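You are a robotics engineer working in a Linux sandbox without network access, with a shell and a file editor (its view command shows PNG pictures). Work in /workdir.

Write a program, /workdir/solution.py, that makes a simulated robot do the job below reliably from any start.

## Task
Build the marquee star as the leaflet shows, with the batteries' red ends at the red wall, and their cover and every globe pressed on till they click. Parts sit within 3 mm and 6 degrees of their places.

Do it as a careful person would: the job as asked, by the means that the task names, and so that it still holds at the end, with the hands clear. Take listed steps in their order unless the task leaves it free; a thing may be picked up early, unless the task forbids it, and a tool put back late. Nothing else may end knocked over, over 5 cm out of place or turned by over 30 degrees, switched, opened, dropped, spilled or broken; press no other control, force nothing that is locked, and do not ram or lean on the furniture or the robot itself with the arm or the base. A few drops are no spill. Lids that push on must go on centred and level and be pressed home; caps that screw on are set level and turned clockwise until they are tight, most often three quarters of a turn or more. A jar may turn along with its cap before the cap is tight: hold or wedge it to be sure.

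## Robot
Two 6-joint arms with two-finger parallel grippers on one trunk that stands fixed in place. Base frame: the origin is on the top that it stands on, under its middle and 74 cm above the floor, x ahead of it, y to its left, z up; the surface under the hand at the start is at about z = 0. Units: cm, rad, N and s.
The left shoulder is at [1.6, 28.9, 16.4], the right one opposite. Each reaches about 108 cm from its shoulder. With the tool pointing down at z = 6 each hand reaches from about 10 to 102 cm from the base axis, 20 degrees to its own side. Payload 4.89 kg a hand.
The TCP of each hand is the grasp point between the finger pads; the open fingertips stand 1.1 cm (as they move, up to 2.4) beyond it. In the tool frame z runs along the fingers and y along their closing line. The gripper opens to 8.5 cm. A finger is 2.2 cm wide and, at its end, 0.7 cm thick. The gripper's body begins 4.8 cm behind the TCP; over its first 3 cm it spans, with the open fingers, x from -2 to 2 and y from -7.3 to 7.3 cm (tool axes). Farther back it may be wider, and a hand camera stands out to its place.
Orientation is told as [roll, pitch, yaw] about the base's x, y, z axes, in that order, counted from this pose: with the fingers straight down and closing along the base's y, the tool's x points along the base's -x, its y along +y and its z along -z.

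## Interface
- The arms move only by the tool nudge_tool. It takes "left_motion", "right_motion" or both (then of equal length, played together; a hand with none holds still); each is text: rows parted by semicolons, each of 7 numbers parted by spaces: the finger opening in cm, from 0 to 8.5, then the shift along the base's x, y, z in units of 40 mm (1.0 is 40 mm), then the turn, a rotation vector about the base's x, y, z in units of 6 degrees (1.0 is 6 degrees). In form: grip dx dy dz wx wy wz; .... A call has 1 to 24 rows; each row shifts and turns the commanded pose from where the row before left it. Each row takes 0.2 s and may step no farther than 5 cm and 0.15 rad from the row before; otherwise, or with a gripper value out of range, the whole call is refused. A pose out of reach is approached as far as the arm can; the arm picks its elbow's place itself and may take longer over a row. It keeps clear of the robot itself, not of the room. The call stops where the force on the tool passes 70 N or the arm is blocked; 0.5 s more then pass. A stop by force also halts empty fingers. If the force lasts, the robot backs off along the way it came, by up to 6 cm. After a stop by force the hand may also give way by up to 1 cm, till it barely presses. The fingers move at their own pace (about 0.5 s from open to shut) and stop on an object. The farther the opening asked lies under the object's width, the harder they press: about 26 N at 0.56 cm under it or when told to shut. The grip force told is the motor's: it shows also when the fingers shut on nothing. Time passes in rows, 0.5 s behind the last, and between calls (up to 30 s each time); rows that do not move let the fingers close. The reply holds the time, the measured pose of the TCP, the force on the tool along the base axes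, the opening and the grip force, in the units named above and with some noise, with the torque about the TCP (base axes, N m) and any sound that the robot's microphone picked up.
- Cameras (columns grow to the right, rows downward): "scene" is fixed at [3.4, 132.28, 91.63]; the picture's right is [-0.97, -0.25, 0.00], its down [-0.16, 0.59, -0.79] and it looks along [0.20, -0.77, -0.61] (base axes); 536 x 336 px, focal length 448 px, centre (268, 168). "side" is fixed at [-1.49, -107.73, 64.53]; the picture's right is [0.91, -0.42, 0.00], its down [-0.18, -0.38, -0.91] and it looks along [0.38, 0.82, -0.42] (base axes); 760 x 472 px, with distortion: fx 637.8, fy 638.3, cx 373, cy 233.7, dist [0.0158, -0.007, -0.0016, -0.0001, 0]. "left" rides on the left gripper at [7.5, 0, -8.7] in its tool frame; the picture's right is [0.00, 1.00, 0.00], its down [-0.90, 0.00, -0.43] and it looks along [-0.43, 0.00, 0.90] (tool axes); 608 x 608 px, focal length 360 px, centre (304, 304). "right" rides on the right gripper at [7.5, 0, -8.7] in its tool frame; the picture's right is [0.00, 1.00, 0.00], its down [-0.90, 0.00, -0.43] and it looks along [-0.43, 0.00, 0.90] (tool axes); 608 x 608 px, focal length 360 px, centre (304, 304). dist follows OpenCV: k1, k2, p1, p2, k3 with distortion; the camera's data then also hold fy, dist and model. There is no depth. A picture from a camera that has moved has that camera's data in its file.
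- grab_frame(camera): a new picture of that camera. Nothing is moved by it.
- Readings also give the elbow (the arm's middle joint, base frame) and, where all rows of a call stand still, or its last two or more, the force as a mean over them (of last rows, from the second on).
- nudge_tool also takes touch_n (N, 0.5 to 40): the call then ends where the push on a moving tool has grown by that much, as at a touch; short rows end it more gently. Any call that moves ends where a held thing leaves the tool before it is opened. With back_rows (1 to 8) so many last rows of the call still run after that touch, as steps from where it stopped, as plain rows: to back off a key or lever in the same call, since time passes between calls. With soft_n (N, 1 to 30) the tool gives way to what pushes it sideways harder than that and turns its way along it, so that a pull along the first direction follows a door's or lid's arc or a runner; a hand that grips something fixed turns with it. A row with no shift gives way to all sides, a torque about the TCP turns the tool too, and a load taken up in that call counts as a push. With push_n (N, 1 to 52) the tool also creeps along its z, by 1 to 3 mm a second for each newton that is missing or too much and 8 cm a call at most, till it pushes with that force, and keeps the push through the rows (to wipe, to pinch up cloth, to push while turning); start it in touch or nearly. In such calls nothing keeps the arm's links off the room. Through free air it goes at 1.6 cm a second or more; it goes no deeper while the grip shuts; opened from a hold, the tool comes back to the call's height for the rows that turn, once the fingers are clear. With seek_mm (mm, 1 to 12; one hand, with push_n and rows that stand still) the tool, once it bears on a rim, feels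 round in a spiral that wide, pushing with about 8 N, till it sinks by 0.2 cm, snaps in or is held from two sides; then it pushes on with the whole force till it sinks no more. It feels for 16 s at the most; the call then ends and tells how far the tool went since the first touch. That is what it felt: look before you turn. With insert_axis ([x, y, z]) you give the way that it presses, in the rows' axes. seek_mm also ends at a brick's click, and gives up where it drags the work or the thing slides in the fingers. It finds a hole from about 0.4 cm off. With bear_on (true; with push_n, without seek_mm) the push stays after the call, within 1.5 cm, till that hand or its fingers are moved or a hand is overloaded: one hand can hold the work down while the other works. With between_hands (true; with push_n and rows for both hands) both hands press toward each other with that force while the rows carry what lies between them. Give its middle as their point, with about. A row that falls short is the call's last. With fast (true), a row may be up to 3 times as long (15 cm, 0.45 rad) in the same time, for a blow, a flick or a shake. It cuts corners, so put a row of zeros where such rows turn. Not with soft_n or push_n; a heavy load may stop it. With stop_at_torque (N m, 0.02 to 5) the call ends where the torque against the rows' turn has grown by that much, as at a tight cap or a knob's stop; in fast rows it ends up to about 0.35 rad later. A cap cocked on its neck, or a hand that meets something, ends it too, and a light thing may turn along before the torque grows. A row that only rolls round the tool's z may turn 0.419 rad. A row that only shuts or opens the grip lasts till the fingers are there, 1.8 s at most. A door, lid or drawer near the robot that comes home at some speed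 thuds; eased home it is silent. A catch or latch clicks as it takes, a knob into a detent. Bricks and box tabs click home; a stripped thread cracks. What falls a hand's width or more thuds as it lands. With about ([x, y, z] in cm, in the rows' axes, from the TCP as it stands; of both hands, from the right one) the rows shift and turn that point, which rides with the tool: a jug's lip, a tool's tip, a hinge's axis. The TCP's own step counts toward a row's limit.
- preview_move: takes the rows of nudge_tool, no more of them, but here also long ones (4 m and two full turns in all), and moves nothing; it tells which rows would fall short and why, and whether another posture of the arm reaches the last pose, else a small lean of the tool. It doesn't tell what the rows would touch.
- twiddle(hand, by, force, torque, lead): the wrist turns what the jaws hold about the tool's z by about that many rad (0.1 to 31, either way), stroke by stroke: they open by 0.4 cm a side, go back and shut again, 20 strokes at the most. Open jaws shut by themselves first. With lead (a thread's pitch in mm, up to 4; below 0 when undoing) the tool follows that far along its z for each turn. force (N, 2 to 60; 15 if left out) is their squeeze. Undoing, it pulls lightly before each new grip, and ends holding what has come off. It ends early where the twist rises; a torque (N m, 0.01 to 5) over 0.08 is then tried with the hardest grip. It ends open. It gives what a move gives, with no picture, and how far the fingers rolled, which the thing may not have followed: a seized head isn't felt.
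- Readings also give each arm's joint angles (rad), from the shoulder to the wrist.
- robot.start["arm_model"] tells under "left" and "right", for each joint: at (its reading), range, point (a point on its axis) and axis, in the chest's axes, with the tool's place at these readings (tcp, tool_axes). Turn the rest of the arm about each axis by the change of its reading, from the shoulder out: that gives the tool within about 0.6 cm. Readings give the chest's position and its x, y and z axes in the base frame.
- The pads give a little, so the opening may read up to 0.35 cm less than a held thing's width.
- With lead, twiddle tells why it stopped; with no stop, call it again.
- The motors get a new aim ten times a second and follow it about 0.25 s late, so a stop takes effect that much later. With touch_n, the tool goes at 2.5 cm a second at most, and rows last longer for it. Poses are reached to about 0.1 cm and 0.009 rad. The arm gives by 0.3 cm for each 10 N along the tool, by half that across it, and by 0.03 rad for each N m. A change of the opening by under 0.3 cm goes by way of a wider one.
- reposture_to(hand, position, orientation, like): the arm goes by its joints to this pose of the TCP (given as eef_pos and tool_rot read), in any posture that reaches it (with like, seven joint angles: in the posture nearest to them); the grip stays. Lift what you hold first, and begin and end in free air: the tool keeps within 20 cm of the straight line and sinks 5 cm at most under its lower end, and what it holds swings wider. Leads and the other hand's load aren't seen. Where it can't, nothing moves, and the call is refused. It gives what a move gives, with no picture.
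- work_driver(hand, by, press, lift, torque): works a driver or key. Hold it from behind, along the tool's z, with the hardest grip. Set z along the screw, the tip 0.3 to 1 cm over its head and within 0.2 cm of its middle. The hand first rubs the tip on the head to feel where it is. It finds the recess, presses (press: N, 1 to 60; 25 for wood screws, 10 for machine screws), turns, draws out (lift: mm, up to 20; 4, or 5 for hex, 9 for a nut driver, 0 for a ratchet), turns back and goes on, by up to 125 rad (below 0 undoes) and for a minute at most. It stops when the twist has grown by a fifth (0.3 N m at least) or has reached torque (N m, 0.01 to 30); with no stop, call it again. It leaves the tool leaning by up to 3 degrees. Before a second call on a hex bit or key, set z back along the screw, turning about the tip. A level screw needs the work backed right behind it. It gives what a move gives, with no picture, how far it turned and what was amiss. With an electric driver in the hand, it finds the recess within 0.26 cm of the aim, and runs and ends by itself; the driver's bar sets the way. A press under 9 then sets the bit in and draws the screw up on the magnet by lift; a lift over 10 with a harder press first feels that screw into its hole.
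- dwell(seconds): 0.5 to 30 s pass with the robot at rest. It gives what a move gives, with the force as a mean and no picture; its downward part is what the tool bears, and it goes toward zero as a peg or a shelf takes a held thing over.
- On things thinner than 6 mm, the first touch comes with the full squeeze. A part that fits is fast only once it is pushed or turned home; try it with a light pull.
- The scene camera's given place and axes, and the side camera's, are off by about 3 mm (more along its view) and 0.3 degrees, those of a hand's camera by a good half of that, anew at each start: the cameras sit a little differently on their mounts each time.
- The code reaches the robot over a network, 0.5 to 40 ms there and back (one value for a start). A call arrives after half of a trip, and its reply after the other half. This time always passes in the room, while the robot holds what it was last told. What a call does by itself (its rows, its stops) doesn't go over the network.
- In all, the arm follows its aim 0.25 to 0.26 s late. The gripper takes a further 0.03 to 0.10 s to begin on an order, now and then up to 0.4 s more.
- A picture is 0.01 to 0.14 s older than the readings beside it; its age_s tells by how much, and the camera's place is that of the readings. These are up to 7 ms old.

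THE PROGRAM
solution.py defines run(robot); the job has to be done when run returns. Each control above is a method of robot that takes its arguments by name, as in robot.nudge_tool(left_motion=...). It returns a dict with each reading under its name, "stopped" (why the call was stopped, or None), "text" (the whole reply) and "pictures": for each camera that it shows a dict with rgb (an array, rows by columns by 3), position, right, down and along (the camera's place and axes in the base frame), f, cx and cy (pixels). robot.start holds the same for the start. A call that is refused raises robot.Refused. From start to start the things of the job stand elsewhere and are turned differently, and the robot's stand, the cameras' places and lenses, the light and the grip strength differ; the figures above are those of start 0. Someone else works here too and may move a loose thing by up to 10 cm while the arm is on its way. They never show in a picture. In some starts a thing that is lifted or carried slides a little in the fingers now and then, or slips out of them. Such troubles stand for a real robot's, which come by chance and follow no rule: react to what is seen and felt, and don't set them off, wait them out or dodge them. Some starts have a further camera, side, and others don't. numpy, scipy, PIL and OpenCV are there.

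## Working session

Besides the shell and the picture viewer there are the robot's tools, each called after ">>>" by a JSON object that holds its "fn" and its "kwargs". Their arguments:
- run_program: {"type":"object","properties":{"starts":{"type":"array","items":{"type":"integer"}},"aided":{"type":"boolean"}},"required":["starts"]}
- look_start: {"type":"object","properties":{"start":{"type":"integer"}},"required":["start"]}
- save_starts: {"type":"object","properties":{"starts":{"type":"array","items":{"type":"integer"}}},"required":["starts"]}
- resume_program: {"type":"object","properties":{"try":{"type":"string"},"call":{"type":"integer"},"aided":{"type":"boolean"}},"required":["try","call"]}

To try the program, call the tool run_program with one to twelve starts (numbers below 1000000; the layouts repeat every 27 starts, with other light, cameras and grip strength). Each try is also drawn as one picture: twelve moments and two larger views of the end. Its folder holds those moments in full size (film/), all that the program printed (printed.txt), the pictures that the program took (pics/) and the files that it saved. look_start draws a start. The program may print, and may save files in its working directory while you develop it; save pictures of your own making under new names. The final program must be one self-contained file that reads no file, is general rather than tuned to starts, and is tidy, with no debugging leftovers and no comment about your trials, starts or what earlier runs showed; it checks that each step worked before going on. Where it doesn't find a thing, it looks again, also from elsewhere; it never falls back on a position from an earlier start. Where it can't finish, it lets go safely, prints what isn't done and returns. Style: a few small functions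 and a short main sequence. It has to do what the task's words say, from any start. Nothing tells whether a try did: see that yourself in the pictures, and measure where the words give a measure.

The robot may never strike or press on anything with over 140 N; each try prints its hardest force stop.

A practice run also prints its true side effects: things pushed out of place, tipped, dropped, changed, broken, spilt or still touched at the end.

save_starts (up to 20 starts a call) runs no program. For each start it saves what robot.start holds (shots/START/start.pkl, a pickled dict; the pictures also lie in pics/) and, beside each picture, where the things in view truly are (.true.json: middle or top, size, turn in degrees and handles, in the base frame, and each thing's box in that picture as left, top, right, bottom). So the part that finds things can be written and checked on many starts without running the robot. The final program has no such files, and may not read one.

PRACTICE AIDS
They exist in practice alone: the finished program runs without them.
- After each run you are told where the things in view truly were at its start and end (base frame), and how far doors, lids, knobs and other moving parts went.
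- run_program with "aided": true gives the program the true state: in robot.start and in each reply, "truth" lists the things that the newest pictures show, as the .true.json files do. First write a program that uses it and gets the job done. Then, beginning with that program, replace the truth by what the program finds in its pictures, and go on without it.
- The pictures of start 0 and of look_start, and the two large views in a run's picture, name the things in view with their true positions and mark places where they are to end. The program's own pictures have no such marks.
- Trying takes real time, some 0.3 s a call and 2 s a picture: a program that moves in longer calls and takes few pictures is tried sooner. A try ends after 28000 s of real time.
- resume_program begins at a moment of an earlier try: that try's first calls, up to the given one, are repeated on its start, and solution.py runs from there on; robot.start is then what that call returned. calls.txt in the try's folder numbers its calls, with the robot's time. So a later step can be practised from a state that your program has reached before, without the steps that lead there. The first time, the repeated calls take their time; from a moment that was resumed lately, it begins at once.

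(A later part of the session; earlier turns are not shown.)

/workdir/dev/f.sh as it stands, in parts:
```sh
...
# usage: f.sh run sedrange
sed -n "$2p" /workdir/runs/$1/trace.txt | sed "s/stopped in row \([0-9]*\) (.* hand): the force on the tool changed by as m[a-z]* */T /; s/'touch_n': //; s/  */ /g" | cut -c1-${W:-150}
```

>>> {"fn": "run_program", "kwargs": {"starts": [54,56,59,78,79,58,62]}}

```text
start 54: the program ran to its end; ended at 881 s after 588 calls; force stops 0; side effects: none; picture: runs/024_start54/film.png
truly, at the start (base frame, cm): marquee star middle [31.8, 16.0, 2.4], turned -95.0 degrees; star face middle [38.6, 56.2, 0.9], turned -85.0 degrees; green battery middle [23.9, -26.6, 0.7], turned -60.0 degrees; green battery middle [47.3, -20.2, 0.7], turned -78.0 degrees; battery cover middle [10.3, -16.7, 0.5], turned 11.0 degrees; pink globe middle [31.8, -6.7, 2.2], turned -86.0 degrees; white globe middle [32.1, -11.5, 2.2], turned -86.0 degrees; pink globe middle [27.3, -20.2, 1.2], turned -164.0 degrees; white globe middle [32.4, -16.3, 2.2], turned -86.0 degrees; pink globe middle [45.7, -4.3, 1.6], turned -50.0 degrees; white globe middle [33.0, -25.9, 2.2], turned -86.0 degrees; pink globe middle [45.9, -12.5, 1.6], turned -93.0 degrees; white globe middle [38.2, -20.7, 2.2], turned -86.0 degrees; pink globe middle [43.7, -31.2, 1.6], turned 151.0 degrees; white globe middle [37.9, -15.9, 2.2], turned -86.0 degrees; star leaflet middle [64.0, 2.3, 13.3], turned -80.0 degrees
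truly, at the end (base frame, cm): marquee star middle [31.5, 16.2, 2.4], turned -95.0 degrees; star face middle [30.3, 15.0, 4.5], turned -167.0 degrees; green battery middle [31.4, 16.2, 1.7], turned -95.0 degrees; green battery middle [28.7, 16.4, 1.7], turned -95.0 degrees; pink globe middle [40.3, 15.4, 5.6], turned -61.0 degrees; white globe middle [24.9, 16.8, 5.6], turned -91.0 degrees; pink globe middle [32.3, 6.2, 5.6], turned 13.0 degrees; white globe middle [28.9, 21.4, 5.6], turned -77.0 degrees; pink globe middle [34.1, 25.8, 5.6], turned -27.0 degrees; white globe middle [34.5, 19.0, 5.6], turned -30.0 degrees; pink globe middle [22.3, 23.1, 5.6], turned -38.0 degrees; white globe middle [33.9, 12.9, 5.6], turned -47.0 degrees; pink globe middle [21.2, 11.0, 5.6], turned -134.0 degrees; white globe middle [28.0, 11.5, 5.6], turned -76.0 degrees
The star is built.

start 56: the program ran to its end; ended at 911 s after 607 calls; force stops 0; side effects: none; picture: runs/024_start56/film.png
truly, at the start (base frame, cm): marquee star middle [36.3, 4.0, 2.4], turned 176.0 degrees; star face middle [32.3, 44.3, 0.9], turned 29.0 degrees; green battery middle [12.3, -27.2, 0.7], turned -139.0 degrees; green battery middle [5.4, -9.3, 0.7], turned 60.0 degrees; battery cover middle [22.8, -29.0, 0.5], turned -92.0 degrees; pink globe middle [28.8, -16.7, 1.6], turned 166.0 degrees; white globe middle [32.8, -21.9, 2.2], turned -90.0 degrees; pink globe middle [29.7, -33.4, 1.6], turned -95.0 degrees; white globe middle [32.8, -26.7, 2.2], turned -90.0 degrees; pink globe middle [38.5, -12.0, 1.2], turned -5.0 degrees; white globe middle [34.4, -44.3, 1.6], turned -147.0 degrees; pink globe middle [48.8, -18.7, 1.6], turned 43.0 degrees; white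 globe middle [38.3, -31.5, 2.2], turned -90.0 degrees; pink globe middle [38.3, -36.3, 2.2], turned -90.0 degrees; white globe middle [46.1, -31.1, 1.6], turned 157.0 degrees; star leaflet middle [64.7, 12.4, 13.3], turned -94.0 degrees
truly, at the end (base frame, cm): marquee star middle [36.1, 4.3, 2.4], turned 176.0 degrees; star face middle [37.0, 6.8, 4.5], turned -40.0 degrees; battery cover middle [36.2, 5.8, 3.0], turned 176.0 degrees; pink globe middle [35.5, -4.5, 5.6], turned 176.0 degrees; white globe middle [41.2, 7.1, 5.6], turned -94.0 degrees; pink globe middle [45.7, 2.0, 5.6], turned -39.0 degrees; white globe middle [36.5, 11.0, 5.6], turned -49.0 degrees; pink globe middle [26.2, 3.2, 5.6], turned -21.0 degrees; white globe middle [39.0, 1.4, 5.6], turned -75.0 degrees; pink globe middle [42.8, 13.7, 5.6], turned 68.0 degrees; white globe middle [32.9, 1.8, 5.6], turned -4.0 degrees; pink globe middle [30.7, 14.5, 5.6], turned -19.0 degrees; white globe middle [31.4, 7.7, 5.6], turned -144.0 degrees; globe holder middle [35.6, -26.7, 0.6], turned -90.0 degrees
The star is built.

start 59: the program ran to its end; ended at 680 s after 433 calls; force stops 0; side effects: none; picture: runs/024_start59/film.png
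truly, at the start (base frame, cm): marquee star middle [39.6, 4.7, 2.4], turned -88.0 degrees; star face middle [29.0, 38.4, 0.9], turned -101.0 degrees; green battery middle [6.9, -7.2, 0.7], turned -9.0 degrees; green battery middle [20.8, 12.9, 0.7], turned -72.0 degrees; battery cover middle [12.6, -27.0, 0.5], turned 65.0 degrees; pink globe middle [16.8, -11.4, 1.6], turned 158.0 degrees; white globe middle [32.8, -21.9, 2.2], turned -90.0 degrees; pink globe middle [29.7, -34.1, 1.6], turned 116.0 degrees; white globe middle [32.8, -26.7, 2.2], turned -90.0 degrees; pink globe middle [50.9, -14.2, 1.6], turned 16.0 degrees; white globe middle [24.9, -39.1, 1.6], turned -35.0 degrees; pink globe middle [44.4, -15.3, 1.6], turned 132.0 degrees; white globe middle [58.4, -29.3, 1.6], turned -14.0 degrees; pink globe middle [39.3, -45.6, 1.6], turned -21.0 degrees; white globe middle [44.1, -26.6, 1.6], turned -101.0 degrees; star leaflet middle [66.1, -0.4, 13.3], turned -89.0 degrees
truly, at the end (base frame, cm): marquee star middle [39.3, 4.5, 2.4], turned -88.0 degrees; star face middle [36.8, 3.6, 4.5], turned 128.0 degrees; green battery middle [39.2, 4.5, 1.7], turned -88.0 degrees; battery cover middle [37.8, 4.5, 3.0], turned 92.0 degrees; pink globe middle [16.8, -11.4, 1.6], turned 158.0 degrees; white globe middle [32.8, -21.9, 2.2], turned -90.0 degrees; pink globe middle [29.7, -34.1, 1.6], turned 116.0 degrees; white globe middle [32.8, -26.7, 2.2], turned -90.0 degrees; pink globe middle [50.9, -14.2, 1.6], turned 16.0 degrees; white globe middle [24.9, -39.1, 1.6], turned -35.0 degrees; pink globe middle [44.4, -15.3, 1.6], turned 132.0 degrees; white globe middle [58.4, -29.3, 1.6], turned -14.0 degrees; pink globe middle [39.3, -45.6, 1.6],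 turned -21.0 degrees; white globe middle [44.1, -26.6, 1.6], turned -101.0 degrees; globe holder middle [35.6, -26.7, 0.6], turned -90.0 degrees
Fitting a face: the face left the fingers.
Fitting a face: the body is not in sight.
Fitting a face: the right hand has no place to look from.
Fitting a face: the right hand has no place to look from.
Fitting a face: the body is not in sight.
Fitting a face: the right hand has no place to look from.
Not fitted: face, white globe, white globe, white globe, white globe, white globe, pink globe, pink globe, pink globe, pink globe, pink globe.

start 78: the program ran to its end; ended at 1007 s after 726 calls; force stops 0; side effects: none; picture: runs/024_start78/film.png
truly, at the start (base frame, cm): marquee star middle [35.6, 22.2, 2.4], turned -88.0 degrees; star face middle [44.3, 57.4, 0.9], turned 0.0 degrees; green battery middle [16.7, 12.5, 0.7], turned 24.0 degrees; green battery middle [56.0, 5.0, 0.7], turned -92.0 degrees; battery cover middle [12.6, -10.4, 0.5], turned -48.0 degrees; pink globe middle [31.5, 3.2, 1.6], turned 84.0 degrees; white globe middle [24.7, -13.4, 1.2], turned 58.0 degrees; pink globe middle [32.8, -16.5, 2.2], turned -90.0 degrees; white globe middle [32.8, -11.7, 2.2], turned -90.0 degrees; pink globe middle [47.8, 1.2, 1.6], turned 115.0 degrees; white globe middle [20.6, -25.5, 1.6], turned 143.0 degrees; pink globe middle [44.9, -11.7, 1.6], turned 97.0 degrees; white globe middle [50.5, -17.0, 1.6], turned 14.0 degrees; pink globe middle [28.5, -29.5, 1.6], turned 180.0 degrees; white globe middle [38.3, -11.7, 2.2], turned -90.0 degrees; star leaflet middle [68.9, 15.9, 13.3], turned -89.0 degrees
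truly, at the end (base frame, cm): marquee star middle [35.6, 22.1, 2.4], turned -88.0 degrees; star face middle [34.5, 23.4, 4.5], turned -16.0 degrees; green battery middle [35.4, 22.1, 1.7], turned -88.0 degrees; pink globe middle [25.5, 27.9, 5.6], turned 104.0 degrees; white globe middle [38.4, 19.2, 5.6], turned 40.0 degrees; pink globe middle [25.9, 15.8, 5.6], turned -43.0 degrees; white globe middle [28.9, 21.9, 5.6], turned -73.0 degrees; pink globe middle [44.4, 22.4, 5.6], turned 131.0 degrees; white globe middle [32.6, 17.1, 5.6], turned 169.0 degrees; pink globe middle [36.9, 32.0, 5.6], turned 142.0 degrees; white globe middle [38.2, 25.3, 5.6], turned 46.0 degrees; pink globe middle [37.6, 12.4, 5.6], turned -154.0 degrees; white globe middle [32.3, 27.0, 5.6], turned -58.0 degrees
Fitting a cover: the cover left the fingers.
The star is built.

start 79: the program ran to its end; ended at 857 s after 586 calls; force stops 0; side effects: none; picture: runs/024_start79/film.png
truly, at the start (base frame, cm): marquee star middle [32.1, 13.2, 2.4], turned -94.0 degrees; star face middle [28.3, 49.9, 0.9], turned -95.0 degrees; green battery middle [11.0, -6.9, 0.7], turned 41.0 degrees; green battery middle [41.0, -34.5, 0.7], turned 169.0 degrees; battery cover middle [24.3, -21.0, 0.5], turned 82.0 degrees; pink globe middle [28.7, -7.3, 1.2], turned 42.0 degrees; white globe middle [32.8, -11.9, 2.2], turned -90.0 degrees; pink globe middle [32.8, -21.5, 2.2], turned -90.0 degrees; white globe middle [32.8, -16.7, 2.2], turned -90.0 degrees; pink globe middle [44.2, -8.6, 1.6], turned 48.0 degrees; white globe middle [32.8, -26.3, 2.2], turned -90.0 degrees; pink globe middle [56.1, -8.3, 1.6], turned -102.0 degrees; white globe middle [48.3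, -24.7, 1.6], turned 75.0 degrees; pink globe middle [49.6, -32.6, 1.6], turned 8.0 degrees; white globe middle [50.0, -9.1, 1.6], turned 73.0 degrees; star leaflet middle [63.9, 19.0, 13.3], turned -77.0 degrees
truly, at the end (base frame, cm): marquee star middle [31.7, 13.0, 2.4], turned -94.0 degrees; star face middle [30.6, 11.7, 4.5], turned -166.0 degrees; green battery middle [31.6, 13.0, 1.7], turned -94.0 degrees; battery cover middle [30.3, 13.1, 3.0], turned 86.0 degrees; pink globe middle [32.8, 3.1, 5.6], turned 64.0 degrees; white globe middle [29.0, 18.1, 5.6], turned -79.0 degrees; pink globe middle [22.4, 19.7, 5.6], turned -49.0 degrees; white globe middle [28.3, 8.3, 5.6], turned -79.0 degrees; pink globe middle [40.5, 12.4, 5.6], turned 59.0 degrees; white globe middle [34.7, 15.8, 5.6], turned -79.0 degrees; pink globe middle [34.1, 22.6, 5.6], turned -60.0 degrees; white globe middle [34.2, 9.7, 5.6], turned 116.0 degrees; pink globe middle [21.5, 7.6, 5.6], turned 68.0 degrees; white globe middle [25.1, 13.4, 5.6], turned 99.0 degrees
The star is built.

start 58: the program ran to its end; ended at 875 s after 708 calls; force stops 0; side effects: none; picture: runs/024_start58/film.png
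truly, at the start (base frame, cm): marquee star middle [37.1, 6.4, 2.4], turned -91.0 degrees; star face middle [33.1, 39.5, 0.9], turned 90.0 degrees; green battery middle [7.7, -11.2, 0.7], turned -6.0 degrees; green battery middle [15.6, -32.2, 0.7], turned -21.0 degrees; battery cover middle [23.8, -27.8, 0.5], turned -76.0 degrees; pink globe middle [32.1, -14.7, 2.2], turned -90.0 degrees; white globe middle [32.0, -19.5, 2.2], turned -90.0 degrees; pink globe middle [32.0, -29.1, 2.2], turned -90.0 degrees; white globe middle [32.0, -24.3, 2.2], turned -90.0 degrees; pink globe middle [37.6, -14.7, 2.2], turned -90.0 degrees; white globe middle [29.3, -40.2, 1.6], turned -23.0 degrees; pink globe middle [53.9, -11.7, 1.6], turned 166.0 degrees; white globe middle [52.5, -20.8, 1.6], turned 78.0 degrees; pink globe middle [50.2, -41.1, 1.6], turned 169.0 degrees; white globe middle [58.4, -21.7, 1.6], turned -14.0 degrees; star leaflet middle [68.7, 8.4, 13.3], turned -90.0 degrees
truly, at the end (base frame, cm): marquee star middle [36.9, 6.5, 2.4], turned -91.0 degrees; star face middle [34.3, 7.4, 4.5], turned 53.0 degrees; green battery middle [34.0, 6.6, 1.7], turned -91.0 degrees; battery cover middle [35.4, 6.5, 3.0], turned -90.0 degrees; pink globe middle [45.7, 6.4, 5.6], turned -76.0 degrees; white globe middle [33.8, 11.5, 5.6], turned -91.0 degrees; pink globe middle [27.0, 0.6, 5.6], turned -45.0 degrees; white globe middle [39.6, 9.5, 5.6], turned -91.0 degrees; pink globe middle [27.1, 12.7, 5.6], turned -45.0 degrees; white globe middle [39.6, 3.4, 5.6], turned 55.0 degrees; pink globe middle [38.7, 16.3, 5.6], turned -164.0 degrees; white globe middle [30.2, 6.6, 5.6], turned 108.0 degrees; pink globe middle [38.4, -3.3, 5.6], turned -146.0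 degrees; white globe middle [33.7, 1.6, 5.6], turned 16.0 degrees; globe holder middle [34.8, -24.3, 0.6], turned -90.0 degrees
The star is built.

start 62: the program ran to its end; ended at 1359 s after 813 calls; force stops 0; side effects: none; picture: runs/024_start62/film.png
truly, at the start (base frame, cm): marquee star middle [32.4, 21.3, 2.4], turned -94.0 degrees; star face middle [30.8, 60.5, 0.9], turned -59.0 degrees; green battery middle [8.0, 13.9, 0.7], turned 109.0 degrees; green battery middle [6.5, -12.8, 0.7], turned -119.0 degrees; battery cover middle [12.1, -21.1, 0.5], turned -3.0 degrees; pink globe middle [27.8, -2.1, 2.2], turned -90.0 degrees; white globe middle [27.8, -6.9, 2.2], turned -90.0 degrees; pink globe middle [27.8, -16.5, 2.2], turned -90.0 degrees; white globe middle [27.8, -11.7, 2.2], turned -90.0 degrees; pink globe middle [40.2, -3.2, 1.6], turned 18.0 degrees; white globe middle [32.1, -32.1, 1.6], turned -79.0 degrees; pink globe middle [33.3, -6.9, 2.2], turned -90.0 degrees; white globe middle [33.3, -16.5, 2.2], turned -90.0 degrees; pink globe middle [47.0, -15.9, 1.6], turned -33.0 degrees; white globe middle [47.9, -8.6, 1.6], turned 156.0 degrees; star leaflet middle [60.8, 22.7, 13.3], turned -91.0 degrees
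truly, at the end (base frame, cm): marquee star middle [32.1, 21.2, 2.4], turned -94.0 degrees; star face middle [32.0, 21.1, 4.5], turned -94.0 degrees; pink globe middle [40.9, 20.5, 5.6], turned -79.0 degrees; white globe middle [29.4, 26.3, 5.6], turned -79.0 degrees; pink globe middle [21.9, 15.8, 5.6], turned -64.0 degrees; white globe middle [25.5, 21.6, 5.6], turned -79.0 degrees; pink globe middle [34.5, 30.8, 5.6], turned 43.0 degrees; white globe middle [35.1, 24.0, 5.6], turned -9.0 degrees; pink globe middle [22.8, 27.9, 5.6], turned -49.0 degrees; white globe middle [34.6, 17.9, 5.6], turned -48.0 degrees; pink globe middle [33.1, 11.3, 5.6], turned 9.0 degrees; white globe middle [28.7, 16.4, 5.6], turned -177.0 degrees
Fitting a battery: the fingers missed the battery.
Fitting a battery: there is no way to grip a battery.
Fitting a face: the body is not clear to see.
Fitting a face: the body is not clear to see.
Fitting a face: the body is not clear to see.
The star is built.
```

```bash
cd /workdir; tail -qn1 runs/024*/trace.txt; g(){ grep -B$3 -A$4 "$2" runs/024_start$1/trace.txt | sed "s/stopped in row \([0-9]*\) (.* hand): the force on the tool changed by as m[a-z]* */T /; s/'touch_n': //; s/  */ /g" | cut -c1-${W:-175}; echo; }; g 59 "left the fingers" 8 12; g 78 "left the fingers" 6 8; g 62 "TROUBLE" 3 0 | cut -c1-150
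```

```text
 588  881 END pics 46 real 2276
 607  911 END pics 48 real 2129
 708  875 END pics 47 real 2249
 433  680 END pics 78 real 1290
 813 1359 END pics 120 real 2751
 726 1007 END pics 61 real 2428
 586  857 END pics 46 real 2054
 244 368 choose grip a face cost 0.00 [35.95 40.02 2.89 24.04 0. ] clear 9.00 [35.95 40.02 0.39 24.04 0. ] q1.00 ready
 246 380 nudge l {6} [35.89 40.03 3.96] F [ 0.7 -0.3 0.3] op 4.58 
 247 381 nudge l {5} [35.92 40.04 2.84] F [-0.3 0.6 -0.9] op 4.58 
 248 382 shut 3.39 [35.87 40.01 2.85]
 252 389 held [-0.11 -0.04 3.16] change [-0.11 -0.04 0.66] turn 0.09 q1.00/1 pitch -0.3
 252 389 rim 1 [37.81 4.47 4.72 2.28 0. ] moved [-0.01 0. 0.03] q0.83
 253 389 seat [ 37.81 4.59 7.16 -69.81 0. ]
 254 391 nudge l {6} [37.8 4.53 9.05] F [-1.3 -0.6 -0.2] op 0.0 stopped in row 5 (left hand): the held thing left the tool; the comman 
 254 391 TROUBLE the face left the fingers
 287 440 TROUBLE the body is not in sight
 324 498 TROUBLE the right hand has no place to look from
 361 556 TROUBLE the right hand has no place to look from
 395 614 TROUBLE the body is not in sight
 432 672 TROUBLE the right hand has no place to look from
 433 680 END pics 78 real 1290

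 138 237 choose grip a cover cost 0.93 [ 12.59 -10.45 2.81 132.14 0. ] clear 4.50 [ 12.59 -10.45 0.31 132.14 0. ] q1.00 ready
 142 247 choose grip a cover cost 0.15 [ 12.55 -10.44 2.83 132.27 0. ] clear 4.53 [ 12.55 -10.44 0.33 132.27 0. ] q1.00 ready
 144 255 nudge r {6} [ 12.57 -10.52 4.02] F [-0.1 0. 0.2] op 2.43 
 145 256 nudge r {5} [ 12.57 -10.53 2.77] F [ 0.8 0.2 -0.4] op 2.43 
 146 257 shut 1.19 [ 12.57 -10.53 2.77]
 149 262 nudge r {} [22.58 8.38 12.01] F [-0.2 0.4 0.3] op 0.0 stopped in row 12 (right hand): the held thing left the tool; the comm 
 149 262 TROUBLE the cover left the fingers
 193 338 rim 3 [33.99 22.08 4.72 1.88 0. ] moved [-0.01 -0.17 1.88] q0.91
 193 338 leaflet [59. 15.48 0. 2. 0. ] star [33.99 22.08 0. 1.88 0. ] real 631
 193 338 loose cover [ 22.3 8.1 0.2 122.2 0. ] 1.00; face [44.4 55.7 0.2 18.4 0. ] 1.00; pink [ 32.9 -16.6 2.4 0. 0. ] 1.00; pink [47.8 1.2 2.3 0. 0. ] 1.00; pink [ 28.5 -29.5
 194 338 choose grip a cover cost 0.48 [ 22.34 8.06 2.7 122.21 0. ] clear 0.88 [ 22.34 8.06 0.2 122.21 0. ] q1.00 ready
 197 359 choose grip a cover cost 0.18 [ 22.29 8. 2.87 122.2 0. ] clear 0.94 [ 22.29 8. 0.37 122.2 0. ] q0.98 ready
 199 367 nudge r {6} [22.28 8.06 4.11] F [ 0.6 -0.1 0.4] op 2.41 
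 200 368 nudge r {5} [22.27 8. 2.87] F [-0.8 -0.1 1.3] op 2.41 
 201 369 shut 1.2 [22.28 8. 2.88]

 48 101 nudge r {6} [ 8.05 14.03 3.76] F [-0.7 0.4 -0.3] op 2.68 
 49 102 nudge r {5} [ 8.04 14.02 2.54] F [-1.5 0.5 0. ] op 2.68 
 50 103 shut 0.01 [ 8.03 14.02 2.54]
 51 104 TROUBLE the fingers missed the battery
--
 131 252 lower True +0.02,-0.03,-0.1 z2.02/0 | +0.02,-0.00,-0.1 z1.90/0 | +0.05,-0.00,-0.1 z1.80/0 | -0.06,+0.02,-0.1 z1.66/0 | +0.03,+0.01,+0.4 z1.52
 131 252 pressed True off [ 0.03 -0. 0.02] yaw -0.10
 134 256 STEP 1 battery real 477
 134 256 TROUBLE there is no way to grip a battery
--
 275 484 STEP 3 face real 902
 287 512 rim 3 [30.4 21.28 4.72 68.27 0. ] moved [-0.1 0.03 -0.73] q0.37
 287 512 rim 3 [30.44 21.3 4.72 68.29 0. ] moved [0.04 0.01 0.01] q0.45 [ 0.1 -0.06 0.09 0. 0.15 0.08]
 287 512 TROUBLE the body is not clear to see
--
 328 577 loose face [30. 59.7 0.5 30.9 0. ] 1.00; pink [27.9 -2.2 2.4 0. 0. ] 1.00; pink [ 27.8 -16.4 2.2 0. 0. ] 1.00; pink [40.2 -3.1 2.1 0. 0. ] 1.
 341 621 rim 3 [30.39 21.29 4.72 68.27 0. ] moved [-0.11 0.04 -0.73] q0.42
 341 621 rim 3 [30.43 21.3 4.72 68.3 0. ] moved [0.04 0. 0.03] q0.44 [ 0.08 -0.08 0.07 0.07 0.11 0.06]
 341 621 TROUBLE the body is not clear to see
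--
 382 685 loose face [30. 59.8 0.5 30.9 0. ] 1.00; pink [27.8 -2.2 2.3 0. 0. ] 1.00; pink [ 27.8 -16.4 2.3 0. 0. ] 1.00; pink [40.2 -3.1 2.1 0. 0. ] 1.
 395 734 rim 3 [30.39 21.29 4.72 68.26 0. ] moved [-0.11 0.04 -0.74] q0.39
 395 734 rim 3 [30.45 21.3 4.72 68.31 0. ] moved [0.07 0.01 0.05] q0.43 [ 0.12 -0.05 0.08 -0.03 0.13 0.08]
 395 734 TROUBLE the body is not clear to see
```

```bash
cd /workdir && ls && wc -l src/* && cat mk.sh && cat src/a_head.py src/b_arm.py
```

```text
__pycache__
dev
mk.sh
pics
runs
shots
solution.py
src
start0
summ.py
summ2.py
v
  167 src/a_head.py
  157 src/b_arm.py
  203 src/c_vision.py
  142 src/d_find.py
  197 src/e_bench.py
  189 src/f_steps.py
 1055 total
#!/bin/sh
cd /workdir; cat src/[a-z]_*.py > solution.py; [ "$1" = final ] || cat dev/dbg.py >> solution.py; python -m py_compile solution.py; wc -l solution.py
"""Builds the marquee star: batteries, cover, face, white globes, pink globes.

Lengths are in cm, angles in rad. A pose is [x, y, z, yaw, pitch]. The right hand fits the
small parts and the left hand the face. Everything is found with the two hand cameras.
"""
import contextlib
import copy
import itertools
import re
from dataclasses import dataclass, replace

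import cv2
import numpy as np
from scipy import ndimage
from scipy.optimize import least_squares
from scipy.spatial import KDTree
from scipy.spatial.transform import Rotation

deg = np.radians
PI = np.pi


# ---------------------------------------------------------------- geometry

def wrap(angle, period=2 * PI):
    return (angle + period / 2) % period - period / 2


def heading(angle):
    return np.stack([np.cos(angle), np.sin(angle)], -1)


def bearing(vector):
    return np.arctan2(vector[1], vector[0])


def gap(a, b):
    """The distance between two places, seen from above."""
    return np.linalg.norm(np.asarray(a)[..., :2] - np.asarray(b)[..., :2], axis=-1)


def turned(yaw, pitch=0.0, roll=0.0):
    (cy, cp, cr), (sy, sp, sr) = np.cos([yaw, pitch, roll]), np.sin([yaw, pitch, roll])
    return np.array([[cy * cp, -sy, cy * sp], [sy * cp, cy, sy * sp], [-sp, 0, cp]]) @ [[1, 0, 0], [0, cr, -sr], [0, sr, cr]]


def facing(direction):
    """Axes whose z points this way."""
    return turned(bearing(direction), np.arctan2(np.hypot(*direction[:2]), direction[2]))


def tool_axes(pose):
    return turned(*pose[3:]) * [-1, 1, -1]


def placed(points, pose):
    """Points of a thing's own frame in the base frame."""
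    return np.asarray(points) @ turned(*pose[3:]).T + pose[:3]


def at_height(pose, z):
    return np.r_[pose[:2], z, pose[3:]]


def backed(pose, distance):
    """The pose, moved back along the fingers."""
    return np.r_[placed([0, 0, distance], pose), pose[3:]]


def star_corners(tip, notch):
    return np.c_[heading(np.arange(10) * PI / 5) * np.tile([tip, notch], 5)[:, None], np.zeros(10)]


def box_corners(length, width, heights=(0,)):
    return np.array([[x * length / 2, y * width / 2, z] for z in heights
                     for x, y in ((1, 1), (-1, 1), (-1, -1), (1, -1))])


def circle(radius, z=0.0, count=32):
    return np.c_[radius * heading(np.arange(count) * 2 * PI / count), np.full(count, z)]


def along_edges(corners, spacing):
    """Points along a closed polygon, and the direction of its edge at each."""
    edges = np.roll(corners, -1, 0) - corners
    ends = np.cumsum(np.linalg.norm(edges, axis=1))
    way = np.arange(spacing / 2, ends[-1], spacing)
    index = np.searchsorted(ends, way)
    unit = edges[index] / np.linalg.norm(edges[index], axis=1)[:, None]
    return corners[index] + edges[index] - unit * (ends[index] - way)[:, None], unit


def spheres(points, radius):
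    return np.c_[points, np.full(len(points), radius)]


# ---------------------------------------------------------------- the robot and the kit

BASES = {'left': np.array([6.0, 42.0]), 'right': np.array([6.0, -42.0])}
ARM_OFFSET, WRIST_HEIGHT, FINGERTIP = 13.3, 24.2, 2.35
GIVE = 0.03  # cm that the arm yields for each newton
TOUCH, FIRM, HARD = 4, 8, 17  # pushes, in N
SURVEY_HEIGHT, CARRY_HEIGHT = 32.0, 12.0
PARKING = {'left': (-26, 68), 'right': (38, -56)}
# Where each hand looks at the table from: x, y, and its turn and lean in degrees
STATIONS = {'left': [(48, 25, 0, 0), (36, 25, 0, 15), (50, 52, 0, 0), (42, 60, 0, 20)],
            'right': [(52, -40, 0, 0), (40, -44, 15, 20), (32, -18, 20, 20), (22, -2, -30, 20),
                      (36, 12, -50, 15), (48, -12, -20, 0)]}

LEAFLET_SIZE = np.array([19.3, 42.0, 26.5])
RIM, BALL, NECK_END, LYING = 4.72, 1.3, 2.05, deg(73)
RIM_OUTSIDE, RIM_INSIDE, FACE = star_corners(15.48, 7.9), star_corners(14.62, 7.465), star_corners(14.43, 7.36)
LEDS = star_corners(10.27, 5.18)
BATTERY, BAND = np.vstack([circle(0.735, end) for end in (-2.44, 2.44)])[:, ::-1], circle(0.725, 1.33)[:, ::-1]
COVER = box_corners(5.9, 5.2, (-0.25, 0))
NECK = np.vstack([circle(0.7, -1), circle(0.7, -NECK_END)])


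@dataclass
class Kind:
    """How a kind of part is handled. Its origin is the middle of its plate's top, of its ball or of its axis."""
    rest: float  # the origin's height when it stands on the table
    grip: float  # the height of the gripped point over the origin
    room: float  # the room for the fingertips under that point
    widths: tuple  # between the pads: in the proper grip, and crosswise
    turns: int  # in how many turns it fits its place
    entry: float  # a part that touches higher than this over its seat has missed the opening
    clicks: bool
    solid: np.ndarray  # spheres that fill it

    @property
    def radius(self):
        return max(gap(self.solid, [0, 0]) + self.solid[:, 3])


GLOBE = Kind(2.05, 0, 1.3, (2.5, 3.35), 24, 0.35, True, np.array([[0, 0, 0, BALL], [0, 0, -1.4, 0.7]]))
KINDS = {
    'battery': Kind(0.725, 0, 0.7, (1.45, 4.9), 1, 1.05, True, spheres(np.outer(np.arange(-2, 3), [0.9, 0, 0]), 0.75)),
    'cover': Kind(0.3, 0.4, 0.45, (1.17, 3.4), 2, 0.6, True,
                  np.r_[spheres(along_edges(COVER[4:], 0.5)[0], 0.1), spheres(box_corners(2.6, 0.4), 0.8)]),
    'face': Kind(0.4, 0.65, 0.7, (3.4, 3.4), 5, 0.25, False,
                 np.r_[spheres(along_edges(FACE, 0.7)[0], 0.1), [[0, 0, 0, 2]]]),
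    'white globe': GLOBE, 'pink globe': GLOBE}
BODY = np.r_[spheres(along_edges(star_corners(15.05, 7.7), 0.5)[0] + [0, 0, RIM - 0.3], 0.35),
             spheres(LEDS + [0, 0, 3], 0.85), spheres(LEDS + [0, 0, 4.4], 0.3),
             spheres(along_edges(box_corners(5.2, 5.9, [2.2]), 0.5)[0], 0.25)]


@dataclass(eq=False)
class Part:
    """A battery's yaw points to its red end; a lying globe has a pitch, and its neck points away from its yaw."""
    name: str
    pose: np.ndarray
    quality: float = 1.0


# The leaflet's steps, in the body's frame: x points to a tip, and the red wall lies toward -y
STEPS = [Part('battery', np.array([-1.345, 0, 1.7, -PI / 2, 0])),
         Part('battery', np.array([1.345, 0, 1.7, -PI / 2, 0])),
         Part('cover', np.array([0, 0, 2.75, PI / 2, 0])),
         Part('face', np.array([0, 0, 4.0, 0, 0])),
         *[Part('white globe', np.r_[led[:2], 6.0, 0, 0]) for led in LEDS[1::2]],
         *[Part('pink globe', np.r_[led[:2], 6.0, 0, 0]) for led in LEDS[0::2]]]


class Trouble(Exception):
    """An attempt has failed."""


# ---------------------------------------------------------------- moving

@dataclass
class Hold:
    """How a part sits between the fingers."""
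    name: str
    width: float
    offset: np.ndarray  # its origin in the tool's frame
    turn: float  # its yaw less the hand's
    lean: float  # the hand's pitch when it is put down
    rest: float  # the height of its origin when it is put down
    ready: bool  # whether it can be fitted in this grip

    def hand_pose(self, origin, yaw):
        """The hand's pose that brings the part to this place and yaw."""
        pose = np.r_[origin, yaw - self.turn, self.lean]
        return np.r_[origin - tool_axes(pose) @ self.offset, pose[3:]]


class Arm:
    """One arm. It keeps count of the commanded pose (aim, aim_axes), from which all rows start."""

    def __init__(self, robot, side):
        self.robot, self.side, self.base, self.camera = robot, side, BASES[side], Camera()
        self.read(robot.start)
        self.grip, self.hold, self.clicked = 8.5, None, False
        self.aim, self.aim_axes = self.measured(), self.axes

    def read(self, reply):
        self.pos = np.array(reply[self.side + '_eef_pos'], float)
        self.axes = Rotation.from_euler('xyz', reply[self.side + '_tool_rot']).as_matrix() * [-1, 1, -1]
        self.opening, self.push = reply[self.side + '_opening'], reply[self.side + '_contact_force'][2]

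    def measured(self):
        pitch = np.arctan2(self.axes[2, 0], -self.axes[2, 2])
        return self.wound(np.r_[self.pos, bearing(self.axes[:, 1]) - PI / 2, pitch])

    def look(self):
        return View(self.robot.grab_frame(camera=self.side)['pictures'][self.side], self.camera, self.opening)

    def wrist(self, pose):
        return backed(pose, WRIST_HEIGHT)[:2] - self.base

    def twist(self, pose):
        """How far the last joint is from the middle of its range at this pose."""
        skew = np.arcsin(min(1.0, ARM_OFFSET / np.linalg.norm(self.wrist(pose))))
        return pose[3] - bearing(self.wrist(pose)) - np.sign(self.base[1]) * skew

    def wound(self, pose):
        """The same pose, with the yaw that lies within the last joint's range."""
        twist = self.twist(pose)
        return pose + [0, 0, 0, wrap(twist) - twist, 0]

    def at_ease(self, pose):
        return abs(wrap(self.twist(pose))) < 2.8 and np.linalg.norm(self.wrist(pose)) > 21

    def station(self, x, y, turn=0, lean=0, z=SURVEY_HEIGHT):
        """The pose at this place whose yaw is so many degrees from the middle of the last joint's range."""
        return np.array([x, y, z, deg(turn) - self.twist(np.array([x, y, z, 0, 0])), deg(lean)])

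    def rows(self, poses):
        """The rows that lead from the commanded pose through these poses."""
        rows, pos, axes = [], self.aim[:3], self.aim_axes
        for pose in poses:
            turn = Rotation.from_matrix(tool_axes(pose) @ axes.T).as_rotvec() / deg(6)
            rows.append(' '.join('%.5f' % v for v in [self.grip, *(pose[:3] - pos) / 4, *turn]))
            pos, axes = pose[:3], tool_axes(pose)
        return {self.side + '_motion': '; '.join(rows)}

    def reaches(self, poses):
        try:
            return 'every row is in reach' in self.robot.preview_move(**self.rows(poses))['text']
        except self.robot.Refused:
            return False

    def send(self, poses, **options):
        """Makes one call, and tells whether it ran to its end."""
        try:
            reply = self.robot.nudge_tool(**self.rows(poses), **options)
        except self.robot.Refused as refusal:
            raise Trouble(f'a move was refused ({refusal})') from refusal
        self.read(reply)
        for sound in re.findall('snap|pop', reply['text'].partition('heard:')[2]):
            self.clicked = sound == 'snap'
        short = 'out of reach' in reply['text']
        end = np.array(poses[-1], float)
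        if reply['stopped']:
            way = np.concatenate([np.linspace(a, b, 20) for a, b in zip([self.aim, *poses], poses)])
            end = min(way, key=lambda p: np.linalg.norm(p[:3] - self.pos) + np.linalg.norm(tool_axes(p) - self.axes))
        self.aim, self.aim_axes = end, tool_axes(end)
        if short or 'is now the measured one' in reply['text']:
            self.aim, self.aim_axes = self.measured(), self.axes
        if self.hold and self.opening < KINDS[self.hold.name].widths[0] - 0.6:
            name, self.hold = self.hold.name, None
            raise Trouble(f'the {name} left the fingers')
        return not (short or reply['stopped'])

    def move(self, *poses, step=3.0, rest=0, **options):
        """Goes through the poses in rows of at most step cm, and then rests for some rows."""
        way = [self.aim]
        for pose in poses:
            change = pose - way[-1]
            count = max(1, np.linalg.norm(change[:3]) / step, np.linalg.norm(change[3:]) / 0.12)
            way += list(np.linspace(way[-1], pose, int(np.ceil(count)) + 1)[1:])
        way = way[1:] + way[-1:] * rest
        if not all(self.send(way[i:i + 24], **options) for i in range(0, len(way), 24)):
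            return False
        if rest:
            error = self.pos - self.aim[:3]
            self.aim[:3] += error * np.where(abs(error) > 0.2, 0.8, 0.1)
        return True

    def trim(self):
        """Counts half of the hand's drift sideways and in turn to the commanded pose, so the next row makes up for it."""
        drift = Rotation.from_matrix(self.axes @ self.aim_axes.T).as_rotvec()
        self.aim_axes = Rotation.from_rotvec(drift / 2).as_matrix() @ self.aim_axes
        self.aim[:2] = (self.aim[:2] + self.pos[:2]) / 2

        self.grip = opening
        self.send([self.aim])

    def let_go(self):
        """Takes off most of the push, and opens the fingers a little."""
        if self.push > FIRM:
            self.move(backed(self.aim, GIVE * (self.push - TOUCH)))
        self.hold = None
        self.set_grip(self.opening + (0.6 if self.opening < 2 else 1.0))

    def withdraw(self):
        """Goes back along the fingers, and up to the height for travelling."""
        if self.aim[2] < CARRY_HEIGHT - 0.5:
            clear = backed(self.aim, np.clip(9 - self.aim[2], 0, 5))
            self.move(clear, at_height(clear, CARRY_HEIGHT), step=1.5)

    def route(self, goal, leaflet):
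        """Poses that lead to goal. The hand swings round its base upright, well away from the robot and the leaflet."""
        if gap(self.aim, goal) < 4 and np.linalg.norm(goal[3:] - self.aim[3:]) < 0.5:
            return [goal]
        ends = [(gap(pose, self.base), bearing(pose[:2] - self.base)) for pose in (self.aim, goal)]
        radius, angle = np.linspace(*ends, 9).T
        sag = KINDS[self.hold.name].radius * abs(np.sin(self.hold.lean)) if self.hold else 0
        way = np.linspace(self.aim, goal, 9)
        way[:, :2] = self.base + np.maximum(radius, 32)[:, None] * heading(angle)
        way[:, 2], way[:, 4] = max(self.aim[2], goal[2], CARRY_HEIGHT + sag), 0
        for pose in way:
            if leaflet and pose[2] < SURVEY_HEIGHT - 1:
                pose[:2] = leaflet.pushed_off(pose[:2], 11)
            pose[:2] *= max(1, 20 / gap(pose, [0, 0]))
        return [*way, goal]

    def travel(self, goal, leaflet):
        self.withdraw()
        if not self.move(*self.route(goal, leaflet), step=4, rest=2):
            raise Trouble(f'the {self.side} hand was stopped on its way')
```

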